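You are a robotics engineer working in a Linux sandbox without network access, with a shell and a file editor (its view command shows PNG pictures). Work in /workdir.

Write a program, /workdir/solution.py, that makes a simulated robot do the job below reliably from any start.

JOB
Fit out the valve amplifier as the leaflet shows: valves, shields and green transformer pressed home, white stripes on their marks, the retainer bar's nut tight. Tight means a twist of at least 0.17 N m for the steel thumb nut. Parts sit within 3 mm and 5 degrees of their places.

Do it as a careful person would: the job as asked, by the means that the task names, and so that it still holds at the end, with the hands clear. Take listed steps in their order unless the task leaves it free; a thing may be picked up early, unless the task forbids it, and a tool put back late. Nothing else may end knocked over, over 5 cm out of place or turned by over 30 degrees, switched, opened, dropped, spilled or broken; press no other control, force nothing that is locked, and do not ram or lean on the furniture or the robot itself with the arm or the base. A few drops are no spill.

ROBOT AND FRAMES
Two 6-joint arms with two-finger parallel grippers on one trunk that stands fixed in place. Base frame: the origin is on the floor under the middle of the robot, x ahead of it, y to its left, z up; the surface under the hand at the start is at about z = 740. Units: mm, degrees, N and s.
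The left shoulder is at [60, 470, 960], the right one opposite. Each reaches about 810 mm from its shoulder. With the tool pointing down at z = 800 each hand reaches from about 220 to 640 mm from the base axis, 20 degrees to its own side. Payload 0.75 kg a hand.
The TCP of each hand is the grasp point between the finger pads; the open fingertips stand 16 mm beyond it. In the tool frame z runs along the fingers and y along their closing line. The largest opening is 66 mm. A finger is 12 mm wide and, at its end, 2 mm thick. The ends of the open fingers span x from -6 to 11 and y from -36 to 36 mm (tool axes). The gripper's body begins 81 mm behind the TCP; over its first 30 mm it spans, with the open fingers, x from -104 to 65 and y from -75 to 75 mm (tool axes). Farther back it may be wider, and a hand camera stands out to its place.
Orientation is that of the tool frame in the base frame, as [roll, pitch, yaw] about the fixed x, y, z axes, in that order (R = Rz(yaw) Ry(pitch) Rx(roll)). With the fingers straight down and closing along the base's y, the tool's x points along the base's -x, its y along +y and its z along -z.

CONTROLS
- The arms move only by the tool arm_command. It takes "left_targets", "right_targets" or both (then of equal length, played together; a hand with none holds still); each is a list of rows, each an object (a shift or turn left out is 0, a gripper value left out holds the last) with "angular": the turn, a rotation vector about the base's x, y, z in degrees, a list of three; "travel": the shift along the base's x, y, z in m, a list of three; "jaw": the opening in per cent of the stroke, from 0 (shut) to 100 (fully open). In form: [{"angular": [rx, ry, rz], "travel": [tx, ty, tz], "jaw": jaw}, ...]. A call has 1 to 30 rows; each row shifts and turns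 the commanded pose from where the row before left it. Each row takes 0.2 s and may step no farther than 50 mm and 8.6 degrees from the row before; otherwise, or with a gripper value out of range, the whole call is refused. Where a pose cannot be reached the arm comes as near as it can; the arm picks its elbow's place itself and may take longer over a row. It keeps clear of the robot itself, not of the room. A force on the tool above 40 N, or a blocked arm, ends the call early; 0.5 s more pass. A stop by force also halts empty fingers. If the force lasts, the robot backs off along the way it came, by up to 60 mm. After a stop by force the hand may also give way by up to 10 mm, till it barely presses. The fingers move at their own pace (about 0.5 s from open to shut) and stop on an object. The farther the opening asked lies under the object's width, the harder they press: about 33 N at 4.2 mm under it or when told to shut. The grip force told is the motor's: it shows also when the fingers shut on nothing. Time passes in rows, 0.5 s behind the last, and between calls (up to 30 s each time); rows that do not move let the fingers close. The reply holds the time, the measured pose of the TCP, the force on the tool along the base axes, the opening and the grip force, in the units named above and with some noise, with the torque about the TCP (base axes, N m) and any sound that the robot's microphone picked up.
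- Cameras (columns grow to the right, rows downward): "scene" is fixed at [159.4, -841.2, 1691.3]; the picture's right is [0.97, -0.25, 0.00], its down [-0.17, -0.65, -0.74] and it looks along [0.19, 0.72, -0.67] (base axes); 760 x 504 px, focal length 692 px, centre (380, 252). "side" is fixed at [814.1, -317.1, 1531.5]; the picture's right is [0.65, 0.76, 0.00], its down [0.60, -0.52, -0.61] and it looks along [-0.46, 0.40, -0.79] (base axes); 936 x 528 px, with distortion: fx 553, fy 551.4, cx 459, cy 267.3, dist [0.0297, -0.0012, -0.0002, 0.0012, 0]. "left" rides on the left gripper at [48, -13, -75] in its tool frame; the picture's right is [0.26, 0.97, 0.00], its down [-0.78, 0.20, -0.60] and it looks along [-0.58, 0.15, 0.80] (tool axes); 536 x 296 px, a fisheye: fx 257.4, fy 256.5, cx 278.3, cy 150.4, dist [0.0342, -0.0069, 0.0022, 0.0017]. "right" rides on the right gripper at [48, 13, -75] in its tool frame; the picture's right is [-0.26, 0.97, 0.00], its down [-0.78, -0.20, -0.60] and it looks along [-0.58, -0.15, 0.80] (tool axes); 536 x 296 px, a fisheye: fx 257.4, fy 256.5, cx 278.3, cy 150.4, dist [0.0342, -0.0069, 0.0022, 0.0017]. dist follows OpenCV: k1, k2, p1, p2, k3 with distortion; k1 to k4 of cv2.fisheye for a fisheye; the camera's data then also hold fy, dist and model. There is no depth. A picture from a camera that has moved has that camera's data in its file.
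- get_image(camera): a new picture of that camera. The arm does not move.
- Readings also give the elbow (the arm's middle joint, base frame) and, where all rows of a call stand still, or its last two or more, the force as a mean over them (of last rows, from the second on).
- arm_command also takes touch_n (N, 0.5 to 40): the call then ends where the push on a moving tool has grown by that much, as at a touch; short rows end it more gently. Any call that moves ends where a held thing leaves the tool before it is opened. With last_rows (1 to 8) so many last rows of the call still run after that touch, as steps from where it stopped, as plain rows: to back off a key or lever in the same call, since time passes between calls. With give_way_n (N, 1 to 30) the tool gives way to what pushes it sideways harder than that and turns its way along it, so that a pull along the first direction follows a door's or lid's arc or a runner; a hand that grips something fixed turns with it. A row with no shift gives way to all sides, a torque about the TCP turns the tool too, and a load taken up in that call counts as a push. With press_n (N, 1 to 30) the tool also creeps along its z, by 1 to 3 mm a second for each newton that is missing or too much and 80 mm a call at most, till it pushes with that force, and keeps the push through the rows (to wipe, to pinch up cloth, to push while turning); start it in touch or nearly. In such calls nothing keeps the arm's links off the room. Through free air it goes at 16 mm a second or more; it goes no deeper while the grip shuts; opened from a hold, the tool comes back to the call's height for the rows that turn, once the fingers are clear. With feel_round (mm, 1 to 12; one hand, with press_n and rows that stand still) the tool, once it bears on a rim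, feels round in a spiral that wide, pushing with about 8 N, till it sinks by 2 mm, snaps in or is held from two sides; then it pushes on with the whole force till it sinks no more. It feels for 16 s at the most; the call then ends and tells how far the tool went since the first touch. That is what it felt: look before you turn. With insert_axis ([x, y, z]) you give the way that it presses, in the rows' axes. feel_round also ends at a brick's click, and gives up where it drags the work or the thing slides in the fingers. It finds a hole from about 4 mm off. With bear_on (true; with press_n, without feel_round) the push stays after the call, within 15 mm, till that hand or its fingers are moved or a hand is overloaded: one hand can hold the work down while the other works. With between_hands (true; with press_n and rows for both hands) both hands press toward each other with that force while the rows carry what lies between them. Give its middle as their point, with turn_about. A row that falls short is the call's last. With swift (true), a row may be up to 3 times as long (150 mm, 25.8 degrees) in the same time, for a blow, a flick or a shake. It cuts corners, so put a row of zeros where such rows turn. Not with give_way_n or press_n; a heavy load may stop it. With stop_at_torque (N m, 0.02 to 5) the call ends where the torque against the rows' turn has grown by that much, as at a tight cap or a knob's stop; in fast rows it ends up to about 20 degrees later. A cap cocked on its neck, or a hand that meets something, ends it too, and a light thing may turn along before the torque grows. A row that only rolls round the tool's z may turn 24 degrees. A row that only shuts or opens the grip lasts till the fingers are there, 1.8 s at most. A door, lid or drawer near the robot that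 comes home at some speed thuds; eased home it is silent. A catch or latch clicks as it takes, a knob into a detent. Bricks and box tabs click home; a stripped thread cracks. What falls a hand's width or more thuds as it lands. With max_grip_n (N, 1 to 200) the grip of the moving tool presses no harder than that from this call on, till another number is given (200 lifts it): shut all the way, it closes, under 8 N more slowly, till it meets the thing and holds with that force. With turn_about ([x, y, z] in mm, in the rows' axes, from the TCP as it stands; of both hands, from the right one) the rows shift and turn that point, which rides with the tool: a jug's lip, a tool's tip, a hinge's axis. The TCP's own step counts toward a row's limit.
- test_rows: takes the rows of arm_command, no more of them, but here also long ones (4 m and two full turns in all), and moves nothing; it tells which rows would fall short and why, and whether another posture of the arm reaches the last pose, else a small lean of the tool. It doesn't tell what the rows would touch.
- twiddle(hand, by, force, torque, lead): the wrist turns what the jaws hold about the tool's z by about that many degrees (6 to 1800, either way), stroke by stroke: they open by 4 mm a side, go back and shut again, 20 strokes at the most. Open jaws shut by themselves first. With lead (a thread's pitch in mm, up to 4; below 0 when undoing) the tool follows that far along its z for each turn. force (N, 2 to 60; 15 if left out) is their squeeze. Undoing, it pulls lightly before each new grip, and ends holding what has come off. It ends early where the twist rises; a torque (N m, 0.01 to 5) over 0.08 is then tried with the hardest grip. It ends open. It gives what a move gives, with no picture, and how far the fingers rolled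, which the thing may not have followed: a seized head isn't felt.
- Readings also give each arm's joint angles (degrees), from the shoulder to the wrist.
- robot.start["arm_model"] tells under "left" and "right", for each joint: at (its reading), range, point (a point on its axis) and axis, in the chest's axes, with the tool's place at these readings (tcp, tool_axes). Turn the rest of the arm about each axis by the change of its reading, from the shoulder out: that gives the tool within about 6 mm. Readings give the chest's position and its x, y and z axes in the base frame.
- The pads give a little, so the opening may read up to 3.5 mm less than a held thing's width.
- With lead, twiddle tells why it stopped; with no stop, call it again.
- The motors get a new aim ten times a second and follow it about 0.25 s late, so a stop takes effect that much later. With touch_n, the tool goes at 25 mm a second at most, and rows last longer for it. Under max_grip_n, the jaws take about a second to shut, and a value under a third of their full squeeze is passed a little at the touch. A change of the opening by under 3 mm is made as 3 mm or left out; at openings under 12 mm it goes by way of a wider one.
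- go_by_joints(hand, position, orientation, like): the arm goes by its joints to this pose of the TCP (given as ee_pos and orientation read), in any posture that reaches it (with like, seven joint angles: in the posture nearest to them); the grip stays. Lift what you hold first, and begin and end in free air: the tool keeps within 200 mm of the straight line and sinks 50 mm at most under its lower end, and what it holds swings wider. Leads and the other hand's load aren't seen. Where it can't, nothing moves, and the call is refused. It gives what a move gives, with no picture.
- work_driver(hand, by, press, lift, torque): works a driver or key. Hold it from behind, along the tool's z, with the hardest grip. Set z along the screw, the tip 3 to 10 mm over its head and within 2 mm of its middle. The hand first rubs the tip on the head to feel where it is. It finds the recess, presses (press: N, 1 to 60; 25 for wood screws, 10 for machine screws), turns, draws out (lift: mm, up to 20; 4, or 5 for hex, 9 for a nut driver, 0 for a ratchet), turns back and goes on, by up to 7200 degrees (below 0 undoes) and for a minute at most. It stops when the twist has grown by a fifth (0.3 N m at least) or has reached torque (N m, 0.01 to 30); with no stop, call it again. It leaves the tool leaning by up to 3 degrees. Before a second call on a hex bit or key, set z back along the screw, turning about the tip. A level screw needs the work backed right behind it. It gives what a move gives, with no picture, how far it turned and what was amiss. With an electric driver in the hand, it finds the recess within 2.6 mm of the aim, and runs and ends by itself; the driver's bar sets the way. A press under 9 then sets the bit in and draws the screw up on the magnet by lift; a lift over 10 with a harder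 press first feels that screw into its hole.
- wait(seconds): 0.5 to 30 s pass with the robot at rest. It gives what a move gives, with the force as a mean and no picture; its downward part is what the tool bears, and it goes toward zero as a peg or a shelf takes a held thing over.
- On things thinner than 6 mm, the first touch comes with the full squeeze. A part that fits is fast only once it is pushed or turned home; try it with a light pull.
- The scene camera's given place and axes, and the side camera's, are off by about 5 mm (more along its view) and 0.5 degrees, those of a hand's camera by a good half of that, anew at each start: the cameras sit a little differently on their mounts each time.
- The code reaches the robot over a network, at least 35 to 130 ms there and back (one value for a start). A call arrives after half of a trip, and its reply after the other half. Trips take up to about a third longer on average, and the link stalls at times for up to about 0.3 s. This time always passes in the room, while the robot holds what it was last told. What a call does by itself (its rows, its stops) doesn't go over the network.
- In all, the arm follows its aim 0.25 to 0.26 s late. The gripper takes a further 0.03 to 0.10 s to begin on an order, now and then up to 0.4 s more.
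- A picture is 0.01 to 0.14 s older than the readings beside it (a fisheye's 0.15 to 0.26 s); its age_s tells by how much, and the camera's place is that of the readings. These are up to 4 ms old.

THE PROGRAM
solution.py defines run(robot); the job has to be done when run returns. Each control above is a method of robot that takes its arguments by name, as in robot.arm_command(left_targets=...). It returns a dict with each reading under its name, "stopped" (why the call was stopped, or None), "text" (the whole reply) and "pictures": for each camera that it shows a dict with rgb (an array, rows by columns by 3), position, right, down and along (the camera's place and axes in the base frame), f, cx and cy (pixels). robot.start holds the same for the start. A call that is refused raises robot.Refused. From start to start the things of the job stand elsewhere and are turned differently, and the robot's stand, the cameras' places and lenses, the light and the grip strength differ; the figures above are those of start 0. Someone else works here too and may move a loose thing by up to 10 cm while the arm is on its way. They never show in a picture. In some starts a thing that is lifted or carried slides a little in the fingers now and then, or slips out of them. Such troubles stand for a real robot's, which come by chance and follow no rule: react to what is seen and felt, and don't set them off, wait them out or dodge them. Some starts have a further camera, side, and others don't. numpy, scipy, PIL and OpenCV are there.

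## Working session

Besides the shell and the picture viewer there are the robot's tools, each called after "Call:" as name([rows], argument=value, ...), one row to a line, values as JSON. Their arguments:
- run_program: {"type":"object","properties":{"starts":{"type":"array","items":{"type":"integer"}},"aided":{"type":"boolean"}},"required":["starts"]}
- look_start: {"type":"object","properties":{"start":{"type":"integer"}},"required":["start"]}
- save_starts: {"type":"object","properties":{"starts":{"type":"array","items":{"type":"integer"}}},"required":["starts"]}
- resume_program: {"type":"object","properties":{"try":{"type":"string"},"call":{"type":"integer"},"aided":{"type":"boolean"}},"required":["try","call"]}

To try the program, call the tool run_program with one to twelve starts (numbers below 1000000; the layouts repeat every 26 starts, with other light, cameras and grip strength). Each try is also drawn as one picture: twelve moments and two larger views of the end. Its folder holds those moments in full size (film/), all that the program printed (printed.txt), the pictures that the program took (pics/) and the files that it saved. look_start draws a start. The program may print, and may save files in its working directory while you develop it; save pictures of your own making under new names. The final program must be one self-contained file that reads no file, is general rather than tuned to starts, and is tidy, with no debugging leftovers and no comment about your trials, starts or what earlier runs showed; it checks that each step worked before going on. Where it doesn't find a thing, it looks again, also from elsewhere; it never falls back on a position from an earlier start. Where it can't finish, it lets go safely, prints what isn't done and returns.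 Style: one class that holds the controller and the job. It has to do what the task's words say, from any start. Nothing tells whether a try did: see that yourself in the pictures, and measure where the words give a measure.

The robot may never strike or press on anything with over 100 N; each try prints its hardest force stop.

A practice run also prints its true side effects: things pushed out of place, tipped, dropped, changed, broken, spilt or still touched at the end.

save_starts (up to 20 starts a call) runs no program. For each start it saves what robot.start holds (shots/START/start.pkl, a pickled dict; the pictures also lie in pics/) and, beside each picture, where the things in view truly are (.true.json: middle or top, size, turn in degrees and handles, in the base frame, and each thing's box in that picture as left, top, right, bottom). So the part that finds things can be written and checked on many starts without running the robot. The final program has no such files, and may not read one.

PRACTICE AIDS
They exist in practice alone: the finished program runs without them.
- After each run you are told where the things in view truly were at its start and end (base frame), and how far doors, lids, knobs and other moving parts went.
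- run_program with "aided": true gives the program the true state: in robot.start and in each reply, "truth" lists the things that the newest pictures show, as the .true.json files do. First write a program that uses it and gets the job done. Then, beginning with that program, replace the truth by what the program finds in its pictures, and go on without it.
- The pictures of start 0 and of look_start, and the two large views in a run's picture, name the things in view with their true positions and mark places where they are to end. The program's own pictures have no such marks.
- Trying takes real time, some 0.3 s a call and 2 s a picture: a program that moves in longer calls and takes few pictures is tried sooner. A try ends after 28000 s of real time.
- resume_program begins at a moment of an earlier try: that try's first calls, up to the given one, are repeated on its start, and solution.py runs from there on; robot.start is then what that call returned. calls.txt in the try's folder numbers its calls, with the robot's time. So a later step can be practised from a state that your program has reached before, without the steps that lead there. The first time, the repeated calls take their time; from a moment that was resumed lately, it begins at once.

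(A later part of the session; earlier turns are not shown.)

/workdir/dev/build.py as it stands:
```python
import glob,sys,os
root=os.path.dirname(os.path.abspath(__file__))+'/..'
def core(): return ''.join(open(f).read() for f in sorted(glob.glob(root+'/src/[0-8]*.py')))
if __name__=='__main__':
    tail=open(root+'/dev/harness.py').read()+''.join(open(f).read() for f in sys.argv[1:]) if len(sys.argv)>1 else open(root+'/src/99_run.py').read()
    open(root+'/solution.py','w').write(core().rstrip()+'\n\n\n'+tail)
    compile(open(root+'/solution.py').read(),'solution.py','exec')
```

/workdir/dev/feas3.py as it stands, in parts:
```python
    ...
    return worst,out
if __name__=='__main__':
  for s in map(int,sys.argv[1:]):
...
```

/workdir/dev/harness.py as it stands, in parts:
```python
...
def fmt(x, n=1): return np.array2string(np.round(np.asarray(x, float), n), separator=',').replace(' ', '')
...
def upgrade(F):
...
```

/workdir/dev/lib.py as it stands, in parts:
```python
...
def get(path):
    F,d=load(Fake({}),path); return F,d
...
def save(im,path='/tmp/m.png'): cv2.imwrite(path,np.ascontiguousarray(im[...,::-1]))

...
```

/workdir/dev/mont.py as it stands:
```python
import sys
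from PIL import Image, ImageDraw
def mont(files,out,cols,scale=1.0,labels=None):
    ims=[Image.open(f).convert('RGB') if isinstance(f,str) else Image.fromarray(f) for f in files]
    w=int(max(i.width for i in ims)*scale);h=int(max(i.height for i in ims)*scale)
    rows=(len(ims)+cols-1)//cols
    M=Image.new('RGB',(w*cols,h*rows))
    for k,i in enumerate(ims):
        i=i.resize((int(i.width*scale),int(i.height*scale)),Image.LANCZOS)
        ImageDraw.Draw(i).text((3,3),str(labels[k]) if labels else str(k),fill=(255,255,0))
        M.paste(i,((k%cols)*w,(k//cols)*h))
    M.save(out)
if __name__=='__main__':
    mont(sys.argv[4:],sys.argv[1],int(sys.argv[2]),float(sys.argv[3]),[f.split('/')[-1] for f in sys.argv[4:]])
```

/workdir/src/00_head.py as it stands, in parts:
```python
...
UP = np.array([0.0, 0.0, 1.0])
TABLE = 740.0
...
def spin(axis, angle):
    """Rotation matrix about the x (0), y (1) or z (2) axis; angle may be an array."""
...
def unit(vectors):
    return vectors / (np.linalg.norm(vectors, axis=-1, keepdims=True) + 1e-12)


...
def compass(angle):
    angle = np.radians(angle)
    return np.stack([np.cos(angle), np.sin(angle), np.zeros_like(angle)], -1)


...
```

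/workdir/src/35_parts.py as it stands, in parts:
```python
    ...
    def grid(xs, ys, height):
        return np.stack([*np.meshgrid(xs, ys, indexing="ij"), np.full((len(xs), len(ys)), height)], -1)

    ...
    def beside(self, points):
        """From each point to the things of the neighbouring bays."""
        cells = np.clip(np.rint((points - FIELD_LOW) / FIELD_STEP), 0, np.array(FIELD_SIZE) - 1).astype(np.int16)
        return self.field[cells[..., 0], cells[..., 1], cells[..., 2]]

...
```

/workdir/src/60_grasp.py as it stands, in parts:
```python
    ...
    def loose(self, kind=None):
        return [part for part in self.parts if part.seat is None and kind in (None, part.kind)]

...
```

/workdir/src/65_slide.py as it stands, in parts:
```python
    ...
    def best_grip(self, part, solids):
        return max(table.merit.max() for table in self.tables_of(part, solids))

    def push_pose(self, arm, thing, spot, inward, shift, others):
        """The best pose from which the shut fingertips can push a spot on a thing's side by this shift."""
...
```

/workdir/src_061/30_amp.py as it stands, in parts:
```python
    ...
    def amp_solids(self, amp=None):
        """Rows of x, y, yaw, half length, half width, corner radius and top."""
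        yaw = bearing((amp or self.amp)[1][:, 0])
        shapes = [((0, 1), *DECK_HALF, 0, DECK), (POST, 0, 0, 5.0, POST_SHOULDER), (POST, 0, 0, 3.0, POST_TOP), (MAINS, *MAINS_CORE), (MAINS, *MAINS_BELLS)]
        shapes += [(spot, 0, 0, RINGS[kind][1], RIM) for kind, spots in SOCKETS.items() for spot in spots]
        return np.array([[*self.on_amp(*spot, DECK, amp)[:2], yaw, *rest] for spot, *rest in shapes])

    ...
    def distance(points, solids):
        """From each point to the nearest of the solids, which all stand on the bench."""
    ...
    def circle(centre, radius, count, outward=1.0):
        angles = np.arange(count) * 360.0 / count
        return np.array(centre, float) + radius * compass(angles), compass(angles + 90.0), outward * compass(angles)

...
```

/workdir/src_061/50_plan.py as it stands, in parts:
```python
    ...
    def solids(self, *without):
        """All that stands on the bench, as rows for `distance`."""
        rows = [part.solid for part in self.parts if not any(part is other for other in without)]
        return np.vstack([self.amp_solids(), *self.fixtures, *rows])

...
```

View /workdir/runs/065_start32/film.png

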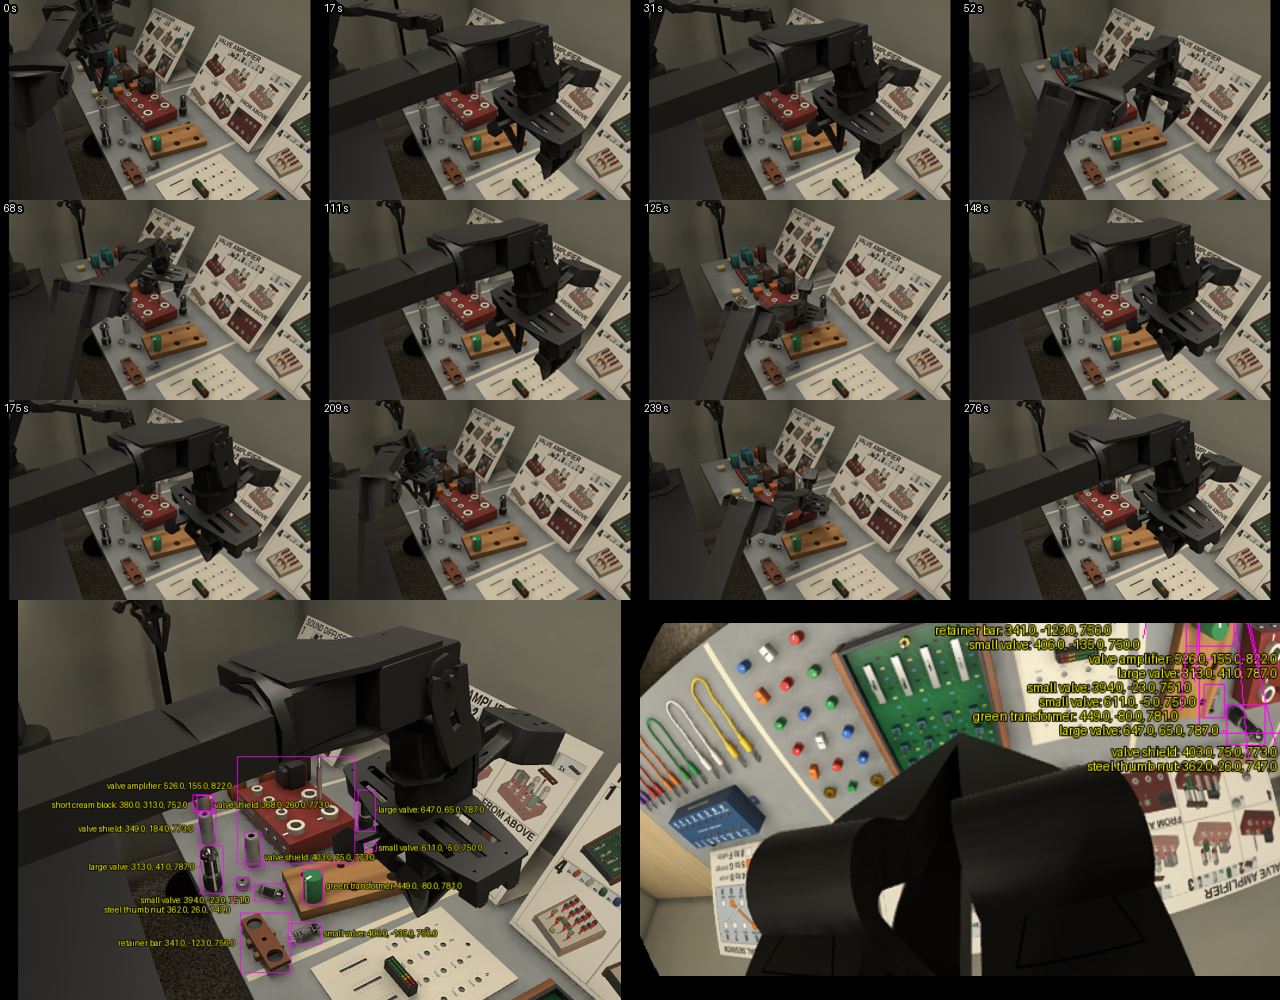

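```bash
cd /workdir; for s in 6 32 58; do echo == $s; grep "====\|raised\|STOPPED\|END\|HEARD.*\(pop\|thud\)\|SLIP\|neither" runs/064_start$s/printed.txt | grep -v "torque grew" | cut -c1-170 | head -30; done
```

```text
== 6
  #73 next_move(0) ==== large (74.0, 41.0): large at [647.,58.,740.] left merit -5.7 lean 45 head -18 h 74 aside [408.,25.,740.] t 134
  advance raised: the fingers met something over a large valve
  #83 next_move(0) ==== large (74.0, 41.0): large at [312.,39.,740.] left merit 6.6 lean 40 head 3 h 74 aside None t 163
  #128 next_move(0) ==== green (80.0, -41.0): green at [446.,-84.,752.] left merit 9.9 lean 35 head -32 h 54 aside None t 246
  advance raised: the green transformer did not snap in
  #202 next_move(0) ==== green (80.0, -41.0): green at [493.,66.,792.] left merit 10.1 lean 15 head -4 h 42 aside None t 341
  #226 next_move(0) ==== small (26.0, -41.0): small at [379.,-5.,748.] right merit 4.7 lean -100 head -234 h 26 aside [328.,3.,750.] t 371
  #253 next_move(0) ==== small (26.0, -41.0): small at [329.,2.,752.] right merit 8.2 lean 60 head -90 h 29 aside [328.,85.,740.] t 441
  #269 inspect(1) v3 share 0.59/0.81 change [-0.3,0.2,0.2,-0.5,-0.1] gap 19.5 SLIP [2.4,0.3,-0.1]
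  #279 next_move(0) ==== small (26.0, -41.0): small at [329.,86.,742.] left merit 10.4 lean 20 head -116 h 43 aside None t 515
  #321 next_move(0) ==== large (0.0, 41.0): large at [649.,58.,740.] left merit -11.7 lean 50 head -55 h 44 aside [398.,-5.,740.] t 604
  settle raised: the left hand is held up by something
  advance raised: the left hand is held up by something
  #328 next_move(0) ==== large (0.0, 41.0): large at [648.,58.,740.] left merit -13.3 lean 50 head -55 h 44 aside [398.,-5.,740.] t 625
  advance raised: neither hand can take the large valve to its place
large valve: neither hand can take the large valve to its place
  #328 next_move(0) ==== large (0.0, 41.0): large at [648.,58.,740.] left merit -13.3 lean 50 head -55 h 44 aside [398.,-5.,740.] t 625
  advance raised: neither hand can take the large valve to its place
large valve: neither hand can take the large valve to its place
  #328 next_move(0) ==== small (-26.0, -41.0): small at [379.,-140.,749.] right merit 4.5 lean 65 head -0 h 29 aside [328.,85.,740.] t 625
  #355 next_move(0) ==== small (-26.0, -41.0): small at [328.,85.,742.] left merit 10.5 lean 15 head -116 h 43 aside None t 698
  #390 next_move(0) ==== small (-78.0, -41.0): small at [582.,-8.,751.] right merit -18.5 lean 115 head -9 h 25 aside [408.,-117.,750.] t 769
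  advance raised: neither hand can take the small valve to its place
small valve: neither hand can take the small valve to its place
  #391 next_move(0) ==== small (-78.0, -41.0): small at [582.,-8.,751.] right merit -18.5 lean 115 head -9 h 25 aside [408.,-117.,750.] t 801
  advance raised: neither hand can take the small valve to its place
small valve: neither hand can take the small valve to its place
END {('large', (74.0, 41.0)): 1, ('green', (80.0, -41.0)): 1, ('large', (0.0, 41.0)): 3, ('small', (-78.0, -41.0)): 2} left [('large', (0.0, 41.0)), ('small', (-78.0, -41
== 32
  #69 next_move(0) ==== large (74.0, 41.0): large at [648.,58.,740.] left merit -5.6 lean 55 head -57 h 59 aside [338.,105.,740.] t 116
  settle raised: the left hand is held up by something
  advance raised: the left hand is held up by something
  #78 next_move(0) ==== large (74.0, 41.0): large at [311.,36.,740.] left merit 6.6 lean 40 head 4 h 74 aside None t 147
  #129 next_move(0) ==== green (80.0, -41.0): green at [447.,-83.,752.] left merit 9.8 lean 35 head -37 h 54 aside None t 236
  #172 next_move(0) ==== small (26.0, -41.0): small at [379.,-140.,749.] right merit 4.1 lean 65 head 1 h 29 aside [328.,85.,740.] t 295
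  #201 next_move(0) ==== small (26.0, -41.0): small at [327.,86.,742.] left merit 10.4 lean 20 head -115 h 43 aside None t 366
  #240 next_move(0) ==== small (-78.0, -41.0): small at [377.,-6.,751.] right merit 2.8 lean 65 head -52 h 29 aside [328.,85.,740.] t 444
  #274 next_move(0) ==== small (-78.0, -41.0): small at [328.,86.,743.] left merit 10.5 lean 15 head -115 h 43 aside None t 518
  #310 next_move(0) ==== small (-26.0, -41.0): small at [584.,-8.,752.] right merit -18.8 lean 120 head -11 h 25 aside [408.,-117.,750.] t 588
  advance raised: neither hand can take the small valve to its place
small valve: neither hand can take the small valve to its place
  #311 next_move(0) ==== small (-26.0, -41.0): small at [584.,-8.,752.] right merit -18.8 lean 120 head -11 h 25 aside [408.,-117.,750.] t 621
  advance raised: neither hand can take the small valve to its place
small valve: neither hand can take the small valve to its place
  #311 next_move(0) ==== small (-26.0, -41.0): small at [584.,-8.,752.] right merit -18.8 lean 120 head -11 h 25 aside [408.,-117.,750.] t 621
  advance raised: neither hand can take the small valve to its place
small valve: neither hand can take the small valve to its place
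  #311 next_move(0) ==== large (0.0, 41.0): large at [646.,59.,740.] left merit -13.5 lean 50 head -57 h 44 aside [388.,-75.,740.] t 621
  advance raised: neither hand can take the large valve to its place
large valve: neither hand can take the large valve to its place
  #311 next_move(0) ==== large (0.0, 41.0): large at [646.,59.,740.] left merit -13.5 lean 50 head -57 h 44 aside [388.,-75.,740.] t 621
  advance raised: neither hand can take the large valve to its place
large valve: neither hand can take the large valve to its place
  #311 next_move(0) ==== large (0.0, 41.0): large at [646.,59.,740.] left merit -13.5 lean 50 head -57 h 44 aside [388.,-75.,740.] t 621
  advance raised: neither hand can take the large valve to its place
large valve: neither hand can take the large valve to its place
END {('large', (74.0, 41.0)): 1, ('small', (-26.0, -41.0)): 3, ('large', (0.0, 41.0)): 3} left [('small', (-26.0, -41.0)), ('large', (0.0, 41.0)), ('shield', (26.0, -41.0
== 58
  #73 next_move(0) ==== large (74.0, 41.0): large at [311.,39.,740.] left merit 6.6 lean 40 head 3 h 74 aside None t 135
   HEARD 87 ['heard: thud, thud, thud']
   STOPPED 87 stopped in row 6 (left hand): the held thing left the tool; the commanded pose is now the 
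  advance raised: the left arm was stopped: stopped in row 6 (left hand): the held thing left the tool; the commanded pose is now the measured one
  inspect raised: the large valve slipped out of the fingers
  advance raised: the large valve slipped out of the fingers
  #162 next_move(0) ==== large (74.0, 41.0): large at [648.,58.,740.] left merit -6.7 lean 45 head -19 h 74 aside [328.,-25.,740.] t 262
   STOPPED 189 stopped in row 5 (left hand): the force on the tool passed its limit at 40 N (the readings
  advance raised: the left arm was stopped: stopped in row 5 (left hand): the force on the tool passed its limit at 40 N (the readings are from after the stop); the comma
   STOPPED 192 stopped in row 2 (left hand): the force on the tool passed its limit at 40 N (the readings
  advance raised: the left arm was stopped: stopped in row 2 (left hand): the force on the tool passed its limit at 40 N (the readings are from after the stop); the comma
  #208 next_move(0) ==== green (80.0, -41.0): green at [447.,-85.,752.] left merit 9.8 lean 35 head -38 h 54 aside None t 350
  #246 next_move(0) ==== small (26.0, -41.0): small at [378.,-6.,748.] left merit 4.6 lean 100 head -53 h 26 aside [328.,3.,750.] t 405
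  #269 next_move(0) ==== small (26.0, -41.0): small at [329.,2.,751.] right merit 7.2 lean 60 head -90 h 37 aside [388.,-25.,740.] t 465
  #287 inspect(1) v3 share 0.63/0.78 change [0.1,-0.9,-0.2,-0.3,-0.] gap 19.4 SLIP [4.,-0.4,-1.]
  #295 next_move(0) ==== small (26.0, -41.0): small at [390.,-26.,742.] left merit 10.4 lean 20 head 5 h 43 aside None t 539
  #339 next_move(0) ==== large (0.0, 41.0): large at [331.,97.,740.] left merit 10.5 lean 25 head 44 h 59 aside None t 638
  sight_again raised: the amplifier is not where it was
  advance raised: the amplifier is not where it was
  #422 next_move(0) ==== small (-26.0, -41.0): small at [379.,-141.,747.] right merit 3.6 lean 60 head 2 h 29 aside [328.,85.,740.] t 754
  #450 next_move(0) ==== small (-26.0, -41.0): small at [331.,85.,743.] left merit 10.5 lean 15 head -111 h 43 aside None t 829
  #484 next_move(0) ==== small (-78.0, -41.0): small at [585.,-8.,749.] right merit -20.5 lean 130 head -10 h 24 aside [328.,-53.,750.] t 895
  advance raised: neither hand can take the small valve to its place
small valve: neither hand can take the small valve to its place
  #485 next_move(0) ==== small (-78.0, -41.0): small at [585.,-8.,749.] right merit -20.5 lean 130 head -10 h 24 aside [328.,-53.,750.] t 927
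  advance raised: neither hand can take the small valve to its place
small valve: neither hand can take the small valve to its place
END {('large', (74.0, 41.0)): 3, ('green', (80.0, -41.0)): 1, ('large', (0.0, 41.0)): 1, ('small', (-78.0, -41.0)): 2} left [('large', (74.0, 41.0)), ('small', (-78.0, -4
```

```bash
cd /workdir; for f in runs/0[3-6]*/printed.txt; do n=$(grep -o "vaam:[0-9]*/-\?[0-9]*" $f | sort -u | wc -l); if [ $n -gt 1 ]; then echo $f $(grep -o "vaam:[0-9]*/-\?[0-9]*" $f | uniq | tr '\n' ' ' | cut -c1-150); fi; done; grep -h "follow_amp" runs/0[3-6]*/printed.txt | cut -c1-150 | head -20; sed -n 20,80p src/00_head.py
```

```text
runs/044_start7/printed.txt vaam:822/170 vaam:822/168
runs/047_start30/printed.txt vaam:822/-89 vaam:822/-88
runs/047_start35/printed.txt vaam:822/-93 vaam:822/-95
runs/047_start36/printed.txt vaam:822/-13 vaam:822/-9
runs/047_start37/printed.txt vaam:822/-65 vaam:822/-64
runs/048_start43/printed.txt vaam:822/-174 vaam:822/-175
runs/052_start68/printed.txt vaam:822/-176 vaam:822/-175
runs/053_start56/printed.txt vaam:822/-89 vaam:822/-88
runs/053_start66/printed.txt vaam:822/-82 vaam:822/-83
runs/053_start71/printed.txt vaam:822/-90 vaam:822/-92
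runs/054_start102/printed.txt vaam:822/-97 vaam:822/-98
runs/054_start96/printed.txt vaam:822/-88 vaam:822/-89
  #702 follow_amp(0) [499.7,117.4,790.] -88.6 share 0.73 true [([501.0, 114.0, 822.0], -89.0)]
  #162 follow_amp(0) [526.9,148.7,790.] -85.4 share 0.81 true [([526.0, 154.0, 822.0], -85.0)]
  #397 follow_amp(0) [517.2,149.7,790.] -88.5 share 0.75 true [([517.0, 155.0, 822.0], -88.0)]
  #160 follow_amp(0) [526.4,149.3,790.] -85.4 share 0.85 true [([526.0, 155.0, 822.0], -85.0)]
# sag (degrees for each m of the hand's lever) and the middle of the pads and of the tips in the tool frame.
UPPER_ARM, FOREARM, HAND, ELBOW_BEND = 305.94, 300.0, 200.0, 11.31
JOINT_LOW = np.array([-165.0, -95.0, 20.0, -160.0, 7.0, -163.0])
JOINT_HIGH = np.array([165.0, 69.3, 168.0, 160.0, 118.0, 163.0])
FRICTION = np.array([0.14, 1.07, 0.41, 0.17, 0.18, 0.17])
STIFFNESS = np.array([2.5, 2.6, 6.0, 0.6, 0.8, 0.5])
RUN_UP = np.array([0.6, 0.0, 0.0, 1.2, 1.2, 0.0])
FELT, SHOULDER_ZERO = np.array([False, True, True, False, False, False]), 0.3
SAG = np.array([0.0, 2.06, 0.57, 3.0, 2.6, 0.0])
PAD, TIP = np.array([3.0, 0.0, 6.0]), np.array([4.0, 0.0, 16.0])
STROKE = 66.0
# The front and the top of the beam that carries the arms.
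BEAM_FRONT, BEAM_TOP = 184.0, 840.0

# Outline of a fingertip as its camera sees it, in tool axes, y from the pad.
FINGER_OUTLINE = np.array([[13.7, 14.45, -12.0], [7.7, 3.45, 16.0], [7.7, 0.0, 16.0], [-1.5, 0.0, 16.0], [-14.6, 3.6, -20.0]])
# Cross sections of a finger: z, x from and to, y from and to.
FINGER_SECTIONS = np.array([[16, -2, 10, 0, 2], [0, -8, 12, 1, 8], [-20, -17, 17, 3, 18], [-45, -27, 29, 5, 25], [-66, -20, 20, 6, 25]], float)
# The rest of the hand as boxes: x, y and z from and to.
HAND_BOXES = np.array([(-20, 20, -76, 76, -95, -68), (-38, 20, -27, 27, -130, -95), (-112, -55, -30, 30, -130, -90),
                       (-55, -38, -20, 20, -130, -105), (20, 62, -24, 24, -92, -70), (-30, 30, -30, 30, -215, -130)], float)

# The amplifier in its own frame: x along the rows of sockets, the marks point to -y.
DECK, DECK_HALF, RIM = 790.0, np.array([111.7, 74.5]), 802.0
SOCKETS = {"green": [(80.0, -41.0)], "large": [(74.0, 41.0), (0.0, 41.0)], "small": [(26.0, -41.0), (-26.0, -41.0), (-78.0, -41.0)]}
RINGS = {"green": (9.8, 17.5), "large": (9.8, 17.5), "small": (6.3, 11.7)}
POST, POST_SHOULDER, POST_TOP = (37.0, 41.0), 884.0, 905.0
PITCH, NUT_RUN, TIGHT = 1.0, 6.0, 0.28
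# The mains transformer: its middle, and its core and end bells as half sizes, corner radius and top.
MAINS, MAINS_CORE, MAINS_BELLS = (-77.0, 41.0), (30.5, 19.0, 0.0, 850.0), (18.5, 25.0, 5.0, 842.0)

# The parts: radius, height, where the pads may take them (along the heading, above the foot),
# how far along the fingers, and the height of the foot at home.
SHAPES = {
    "small": Record(radius=10.4, height=56.0, grips=[(0, 27), (0, 35), (0, 43)], depth=6.0, home=795.5),
    "large": Record(radius=16.5, height=95.0, grips=[(0, 44), (0, 59), (0, 74)], depth=6.0, home=791.5),
    "green": Record(radius=16.5, height=61.0, grips=[(0, 30), (0, 42), (0, 54)], depth=6.0, home=791.5),
    "shield": Record(radius=14.0, height=66.0, grips=[(0, 32), (0, 45), (0, 58)], depth=6.0, home=790.0),
    "bar": Record(radius=17.0, height=8.0, grips=[(-36, 5), (-45, 5), (36, 5)], depth=12.0, home=POST_SHOULDER),
    "nut": Record(radius=12.0, height=14.0, grips=[(0, 11.0)], depth=12.0, home=POST_SHOULDER + 8.0),
}
NAMES = {"small": "small valve", "large": "large valve", "green": "green transformer", "shield": "shield", "bar": "retainer bar", "nut": "thumb nut"}
COUNTS = {"green": 1, "large": 2, "small": 3, "shield": 3, "bar": 1, "nut": 1}
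STAGES = {"green": 0, "large": 0, "small": 0, "shield": 1, "bar": 2, "nut": 3}
BAR_HALF, BAY_HALF = 56.0, 215.0
# A part that lies: the middle of its body, and where its two ends differ, along it from there and across.
MIDDLES = {"small": 27.0, "large": 50.0, "green": 36.0}
ENDS = {"small": (np.linspace(17.5, 22.0, 4), np.linspace(-5.0, 5.0, 5)), "green": (np.linspace(28.0, 34.0, 5), np.linspace(-10.0, 10.0, 15))}
FIELD_LOW, FIELD_STEP, FIELD_SIZE = np.array([200.0, -640.0, TABLE]), 6.0, (100, 210, 28)
LEANS, TURN_STEP, OPENING, OFF_CENTRE = np.arange(-145.0, 146.0, 5.0), 7.5, 11.0, 16.0
# The skews with which a lying part may be taken, times its radius.
SKEWS = np.array([-200.0, 200.0, -400.0, 400.0])
# How far the amplifier and the rack are pushed when they keep the hands from a part.
AMP_SLIDE, RACK_SLIDE = 24.0, 40.0
# Doubt about where a stripe is, in degrees: good enough to carry the part, to press it, and a mere guess.
SURE, FAIR, GUESS = 2.3, 6.0, 45.0
# The parts that are turned in their seats, and by how much at the least.
TURNED = {"green": SURE, "large": SURE, "nut": 90.0}


class Trouble(Exception):
```

```bash
cd /workdir/dev; export PYTHONPATH=$PYTHONPATH:.; cat > t63.py <<'E'
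from lib import *
F,d=get('/workdir/runs/065_start32/m0.pkl'); upgrade(F)
import matplotlib; matplotlib.use('Agg')
E
python3 -c "import matplotlib" ; cat > t63.py <<'E'
from lib import *
def top(F,clouds=(),k=2.0):
    im=np.full((int(520*k),int(620*k),3),255,np.uint8)
    def px(p): return np.rint(np.stack([(400-p[...,1])*k,(740-p[...,0])*k],-1)).astype(np.int32)
    for s in F.solids():
        a=np.radians(np.arange(0,360,15.)); c=np.stack([np.sign(np.cos(a))*s[3]+s[5]*np.cos(a),np.sign(np.sin(a))*s[4]+s[5]*np.sin(a),0*a],-1)@spin(2,s[2]).T+[s[0],s[1],0]
        cv2.polylines(im,[px(c)],True,(0,0,0),1); cv2.putText(im,'%d'%s[6],tuple(px(np.array([s[0],s[1]])).tolist()),0,.35,(200,0,0))
    g=F.grid(np.arange(220,740,6.),np.arange(-220,400,6.),770.).reshape(-1,3)
    for p in px(g[F.beside(g)<0]): cv2.circle(im,tuple(p.tolist()),2,(150,150,150),-1)
    for c,col in zip(clouds,[(0,0,255),(0,160,0),(255,0,255),(0,180,180)]):
        for p in px(c): cv2.circle(im,tuple(p.tolist()),1,col,-1)
    return im
if __name__=='__main__':
    F,d=get('/workdir/runs/065_start32/m0.pkl'); upgrade(F)
    part=max(F.loose('large'),key=lambda p:p.foot[0]); amp=F.amp
    th=F.amp_solids()[0]; print(th)
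    frame, half = spin(2, th[2]), np.append(th[3:5], 0.0); middle=np.append(th[:2],th[6]-14); solids=F.solids(); others = solids[F.distance(np.insert(solids[:, :2], 2, TABLE, axis=1), [th]) > 0.0]
    cl=[]
    for arm, side, along in product(F.arms.values(), (0.0, 90.0, 180.0, 270.0), (-0.8,-0.6,-.4, 0.0,.4, 0.6, 0.8)):
        lever, inward = frame @ (half * (spin(2, side) @ (1.0, along, 0.0))), -frame @ compass(side)
        swing = unit(np.cross(UP, middle + lever - arm.shoulder)); shift=30*np.sign(swing @ inward) * swing
        if unit(shift)@inward<.5: continue
        p=F.push_pose(arm,th,middle+lever,inward,shift,others)
        if p.merit<-8: continue
        out=[]
        for gy in (half@half/4, half@half*.7):
            square=np.cross(UP,lever); drift = shift - square * (square @ shift) / (gy + lever @ lever); turn=np.degrees(square @ drift / gy)
            F.amp=(amp[0]+drift,spin(2,turn)@amp[1]); out.append('need %.2f drift %s turn %.0f grip %.1f'%(1/np.sqrt(1+(square@unit(shift))**2/gy),fmt(drift[:2],0),turn,F.best_grip(part,F.solids(*F.loose())))); F.amp=amp
        print(arm.side,side,along,fmt(middle+lever,0),'cos %.2f merit %.1f have %.0f lean %.0f'%(unit(shift)@inward,p.merit,15500/np.linalg.norm((middle+lever-arm.shoulder)[:2]),np.degrees(np.arccos(-p.axes[2,2]))),out)
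    save(top(F))
E
python3 t63.py
```

```text
[527.43 149.41 -85.43 111.7   74.5    0.   790.  ]
left 0.0 -0.8 [477.,33.,776.] cos 0.63 merit 4.7 have 26 lean 20 ['need 0.81 drift [13.,24.] turn 4 grip 2.3', 'need 0.92 drift [16.,23.] turn 3 grip 0.3']
left 0.0 -0.6 [492.,35.,776.] cos 0.65 merit 4.4 have 25 lean 25 ['need 0.77 drift [11.,24.] turn 5 grip 4.1', 'need 0.89 drift [14.,23.] turn 4 grip 1.6']
left 0.0 -0.4 [507.,36.,776.] cos 0.66 merit 4.1 have 25 lean 30 ['need 0.72 drift [9.,24.] turn 6 grip 5.1', 'need 0.87 drift [12.,23.] turn 4 grip 2.8']
left 0.0 0.0 [536.,38.,776.] cos 0.68 merit 3.8 have 24 lean 35 ['need 0.64 drift [4.,21.] turn 8 grip 2.6', 'need 0.81 drift [9.,21.] turn 6 grip 2.7']
left 0.0 0.4 [566.,40.,776.] cos 0.71 merit -4.3 have 23 lean 45 ['need 0.56 drift [1.,16.] turn 10 grip 0.2', 'need 0.75 drift [7.,18.] turn 7 grip 0.6']
left 180.0 -0.8 [578.,265.,776.] cos 0.90 merit -1.3 have 28 lean 15 ['need 1.00 drift [-12.,-28.] turn -0 grip -6.2', 'need 1.00 drift [-12.,-28.] turn -0 grip -6.4']
left 180.0 -0.6 [563.,264.,776.] cos 0.89 merit -4.0 have 29 lean 25 ['need 0.99 drift [-9.,-28.] turn 1 grip -7.6', 'need 1.00 drift [-10.,-28.] turn 1 grip -7.4']
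left 180.0 -0.4 [548.,263.,776.] cos 0.89 merit -3.7 have 29 lean 20 ['need 0.94 drift [-7.,-29.] turn 2 grip -8.3', 'need 0.98 drift [-8.,-28.] turn 2 grip -8.0']
left 180.0 0.0 [519.,261.,776.] cos 0.87 merit 2.0 have 31 lean 30 ['need 0.78 drift [-2.,-26.] turn 5 grip -11.6', 'need 0.90 drift [-5.,-27.] turn 4 grip -11.4']
left 180.0 0.4 [489.,258.,776.] cos 0.86 merit 2.3 have 32 lean 10 ['need 0.63 drift [2.,-22.] turn 8 grip -13.3', 'need 0.80 drift [-3.,-23.] turn 5 grip -9.9']
left 180.0 0.6 [474.,257.,776.] cos 0.85 merit 0.6 have 33 lean 10 ['need 0.57 drift [3.,-19.] turn 9 grip -13.3', 'need 0.76 drift [-2.,-21.] turn 6 grip -10.1']
left 180.0 0.8 [459.,256.,776.] cos 0.84 merit 1.0 have 34 lean 35 ['need 0.52 drift [3.,-15.] turn 9 grip -12.5', 'need 0.71 drift [-2.,-19.] turn 7 grip -12.2']
left 270.0 -0.8 [446.,233.,776.] cos 0.59 merit 4.7 have 34 lean 20 ['need 0.51 drift [0.,10.] turn -11 grip -4.1', 'need 0.71 drift [5.,15.] turn -7 grip -3.8']
left 270.0 -0.6 [448.,210.,776.] cos 0.62 merit 5.3 have 33 lean 25 ['need 0.56 drift [4.,9.] turn -12 grip -7.5', 'need 0.75 drift [9.,14.] turn -8 grip -4.1']
left 270.0 -0.4 [450.,188.,776.] cos 0.65 merit 5.3 have 32 lean 25 ['need 0.62 drift [9.,8.] turn -12 grip -9.8', 'need 0.80 drift [13.,14.] turn -7 grip -6.5']
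left 270.0 0.0 [453.,143.,776.] cos 0.70 merit 5.3 have 30 lean 25 ['need 0.78 drift [20.,11.] turn -9 grip -10.4', 'need 0.90 drift [20.,17.] turn -5 grip -6.9']
left 270.0 0.4 [457.,99.,776.] cos 0.74 merit 5.3 have 29 lean 25 ['need 0.97 drift [23.,19.] turn -2 grip -8.2', 'need 0.99 drift [22.,20.] turn -1 grip -6.4']
left 270.0 0.6 [459.,77.,776.] cos 0.76 merit 5.0 have 28 lean 30 ['need 1.00 drift [21.,22.] turn 0 grip -4.2', 'need 1.00 drift [21.,22.] turn 0 grip -4.4']
left 270.0 0.8 [460.,54.,776.] cos 0.77 merit 5.0 have 27 lean 10 ['need 0.95 drift [18.,23.] turn 2 grip -1.7', 'need 0.98 drift [19.,22.] turn 1 grip -2.8']
right 0.0 -0.8 [477.,33.,776.] cos 0.70 merit 5.3 have 24 lean 25 ['need 0.48 drift [-2.,10.] turn -10 grip -2.4', 'need 0.68 drift [-8.,13.] turn -7 grip 0.5']
right 0.0 -0.6 [492.,35.,776.] cos 0.71 merit 5.0 have 23 lean 30 ['need 0.52 drift [-3.,13.] turn -10 grip -1.5', 'need 0.71 drift [-9.,15.] turn -7 grip 3.0']
right 0.0 -0.4 [507.,36.,776.] cos 0.72 merit 5.2 have 23 lean 30 ['need 0.56 drift [-4.,16.] turn -10 grip 0.1', 'need 0.75 drift [-9.,17.] turn -7 grip 3.3']
right 0.0 0.0 [536.,38.,776.] cos 0.74 merit 5.3 have 22 lean 40 ['need 0.67 drift [-7.,22.] turn -8 grip 1.6', 'need 0.83 drift [-12.,21.] turn -5 grip 3.8']
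right 0.0 0.4 [566.,40.,776.] cos 0.76 merit 5.3 have 22 lean 50 ['need 0.80 drift [-12.,24.] turn -5 grip 3.9', 'need 0.91 drift [-15.,23.] turn -3 grip 4.0']
right 0.0 0.6 [581.,42.,776.] cos 0.77 merit 5.3 have 21 lean 50 ['need 0.87 drift [-15.,25.] turn -3 grip 4.0', 'need 0.95 drift [-17.,24.] turn -2 grip 4.2']
right 0.0 0.8 [596.,43.,776.] cos 0.78 merit 4.3 have 21 lean 50 ['need 0.94 drift [-17.,24.] turn -2 grip 4.2', 'need 0.98 drift [-18.,23.] turn -1 grip 4.3']
right 270.0 0.0 [453.,143.,776.] cos 0.80 merit 1.5 have 21 lean 35 ['need 0.83 drift [24.,-6.] turn 8 grip -15.0', 'need 0.93 drift [25.,-11.] turn 4 grip -15.4']
right 270.0 0.4 [457.,99.,776.] cos 0.77 merit 1.1 have 22 lean 45 ['need 0.63 drift [14.,-3.] turn 12 grip -9.3', 'need 0.81 drift [18.,-9.] turn 7 grip -13.8']
right 270.0 0.6 [459.,77.,776.] cos 0.76 merit 4.5 have 23 lean 35 ['need 0.56 drift [9.,-4.] turn 12 grip -10.5', 'need 0.75 drift [15.,-9.] turn 8 grip -14.1']
right 270.0 0.8 [460.,54.,776.] cos 0.74 merit 5.3 have 23 lean 30 ['need 0.50 drift [5.,-5.] turn 11 grip -11.1', 'need 0.69 drift [11.,-9.] turn 8 grip -12.1']Traceback (most recent call last):
  File "<string>", line 1, in <module>
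    import matplotlib
ModuleNotFoundError: No module named 'matplotlib'
```

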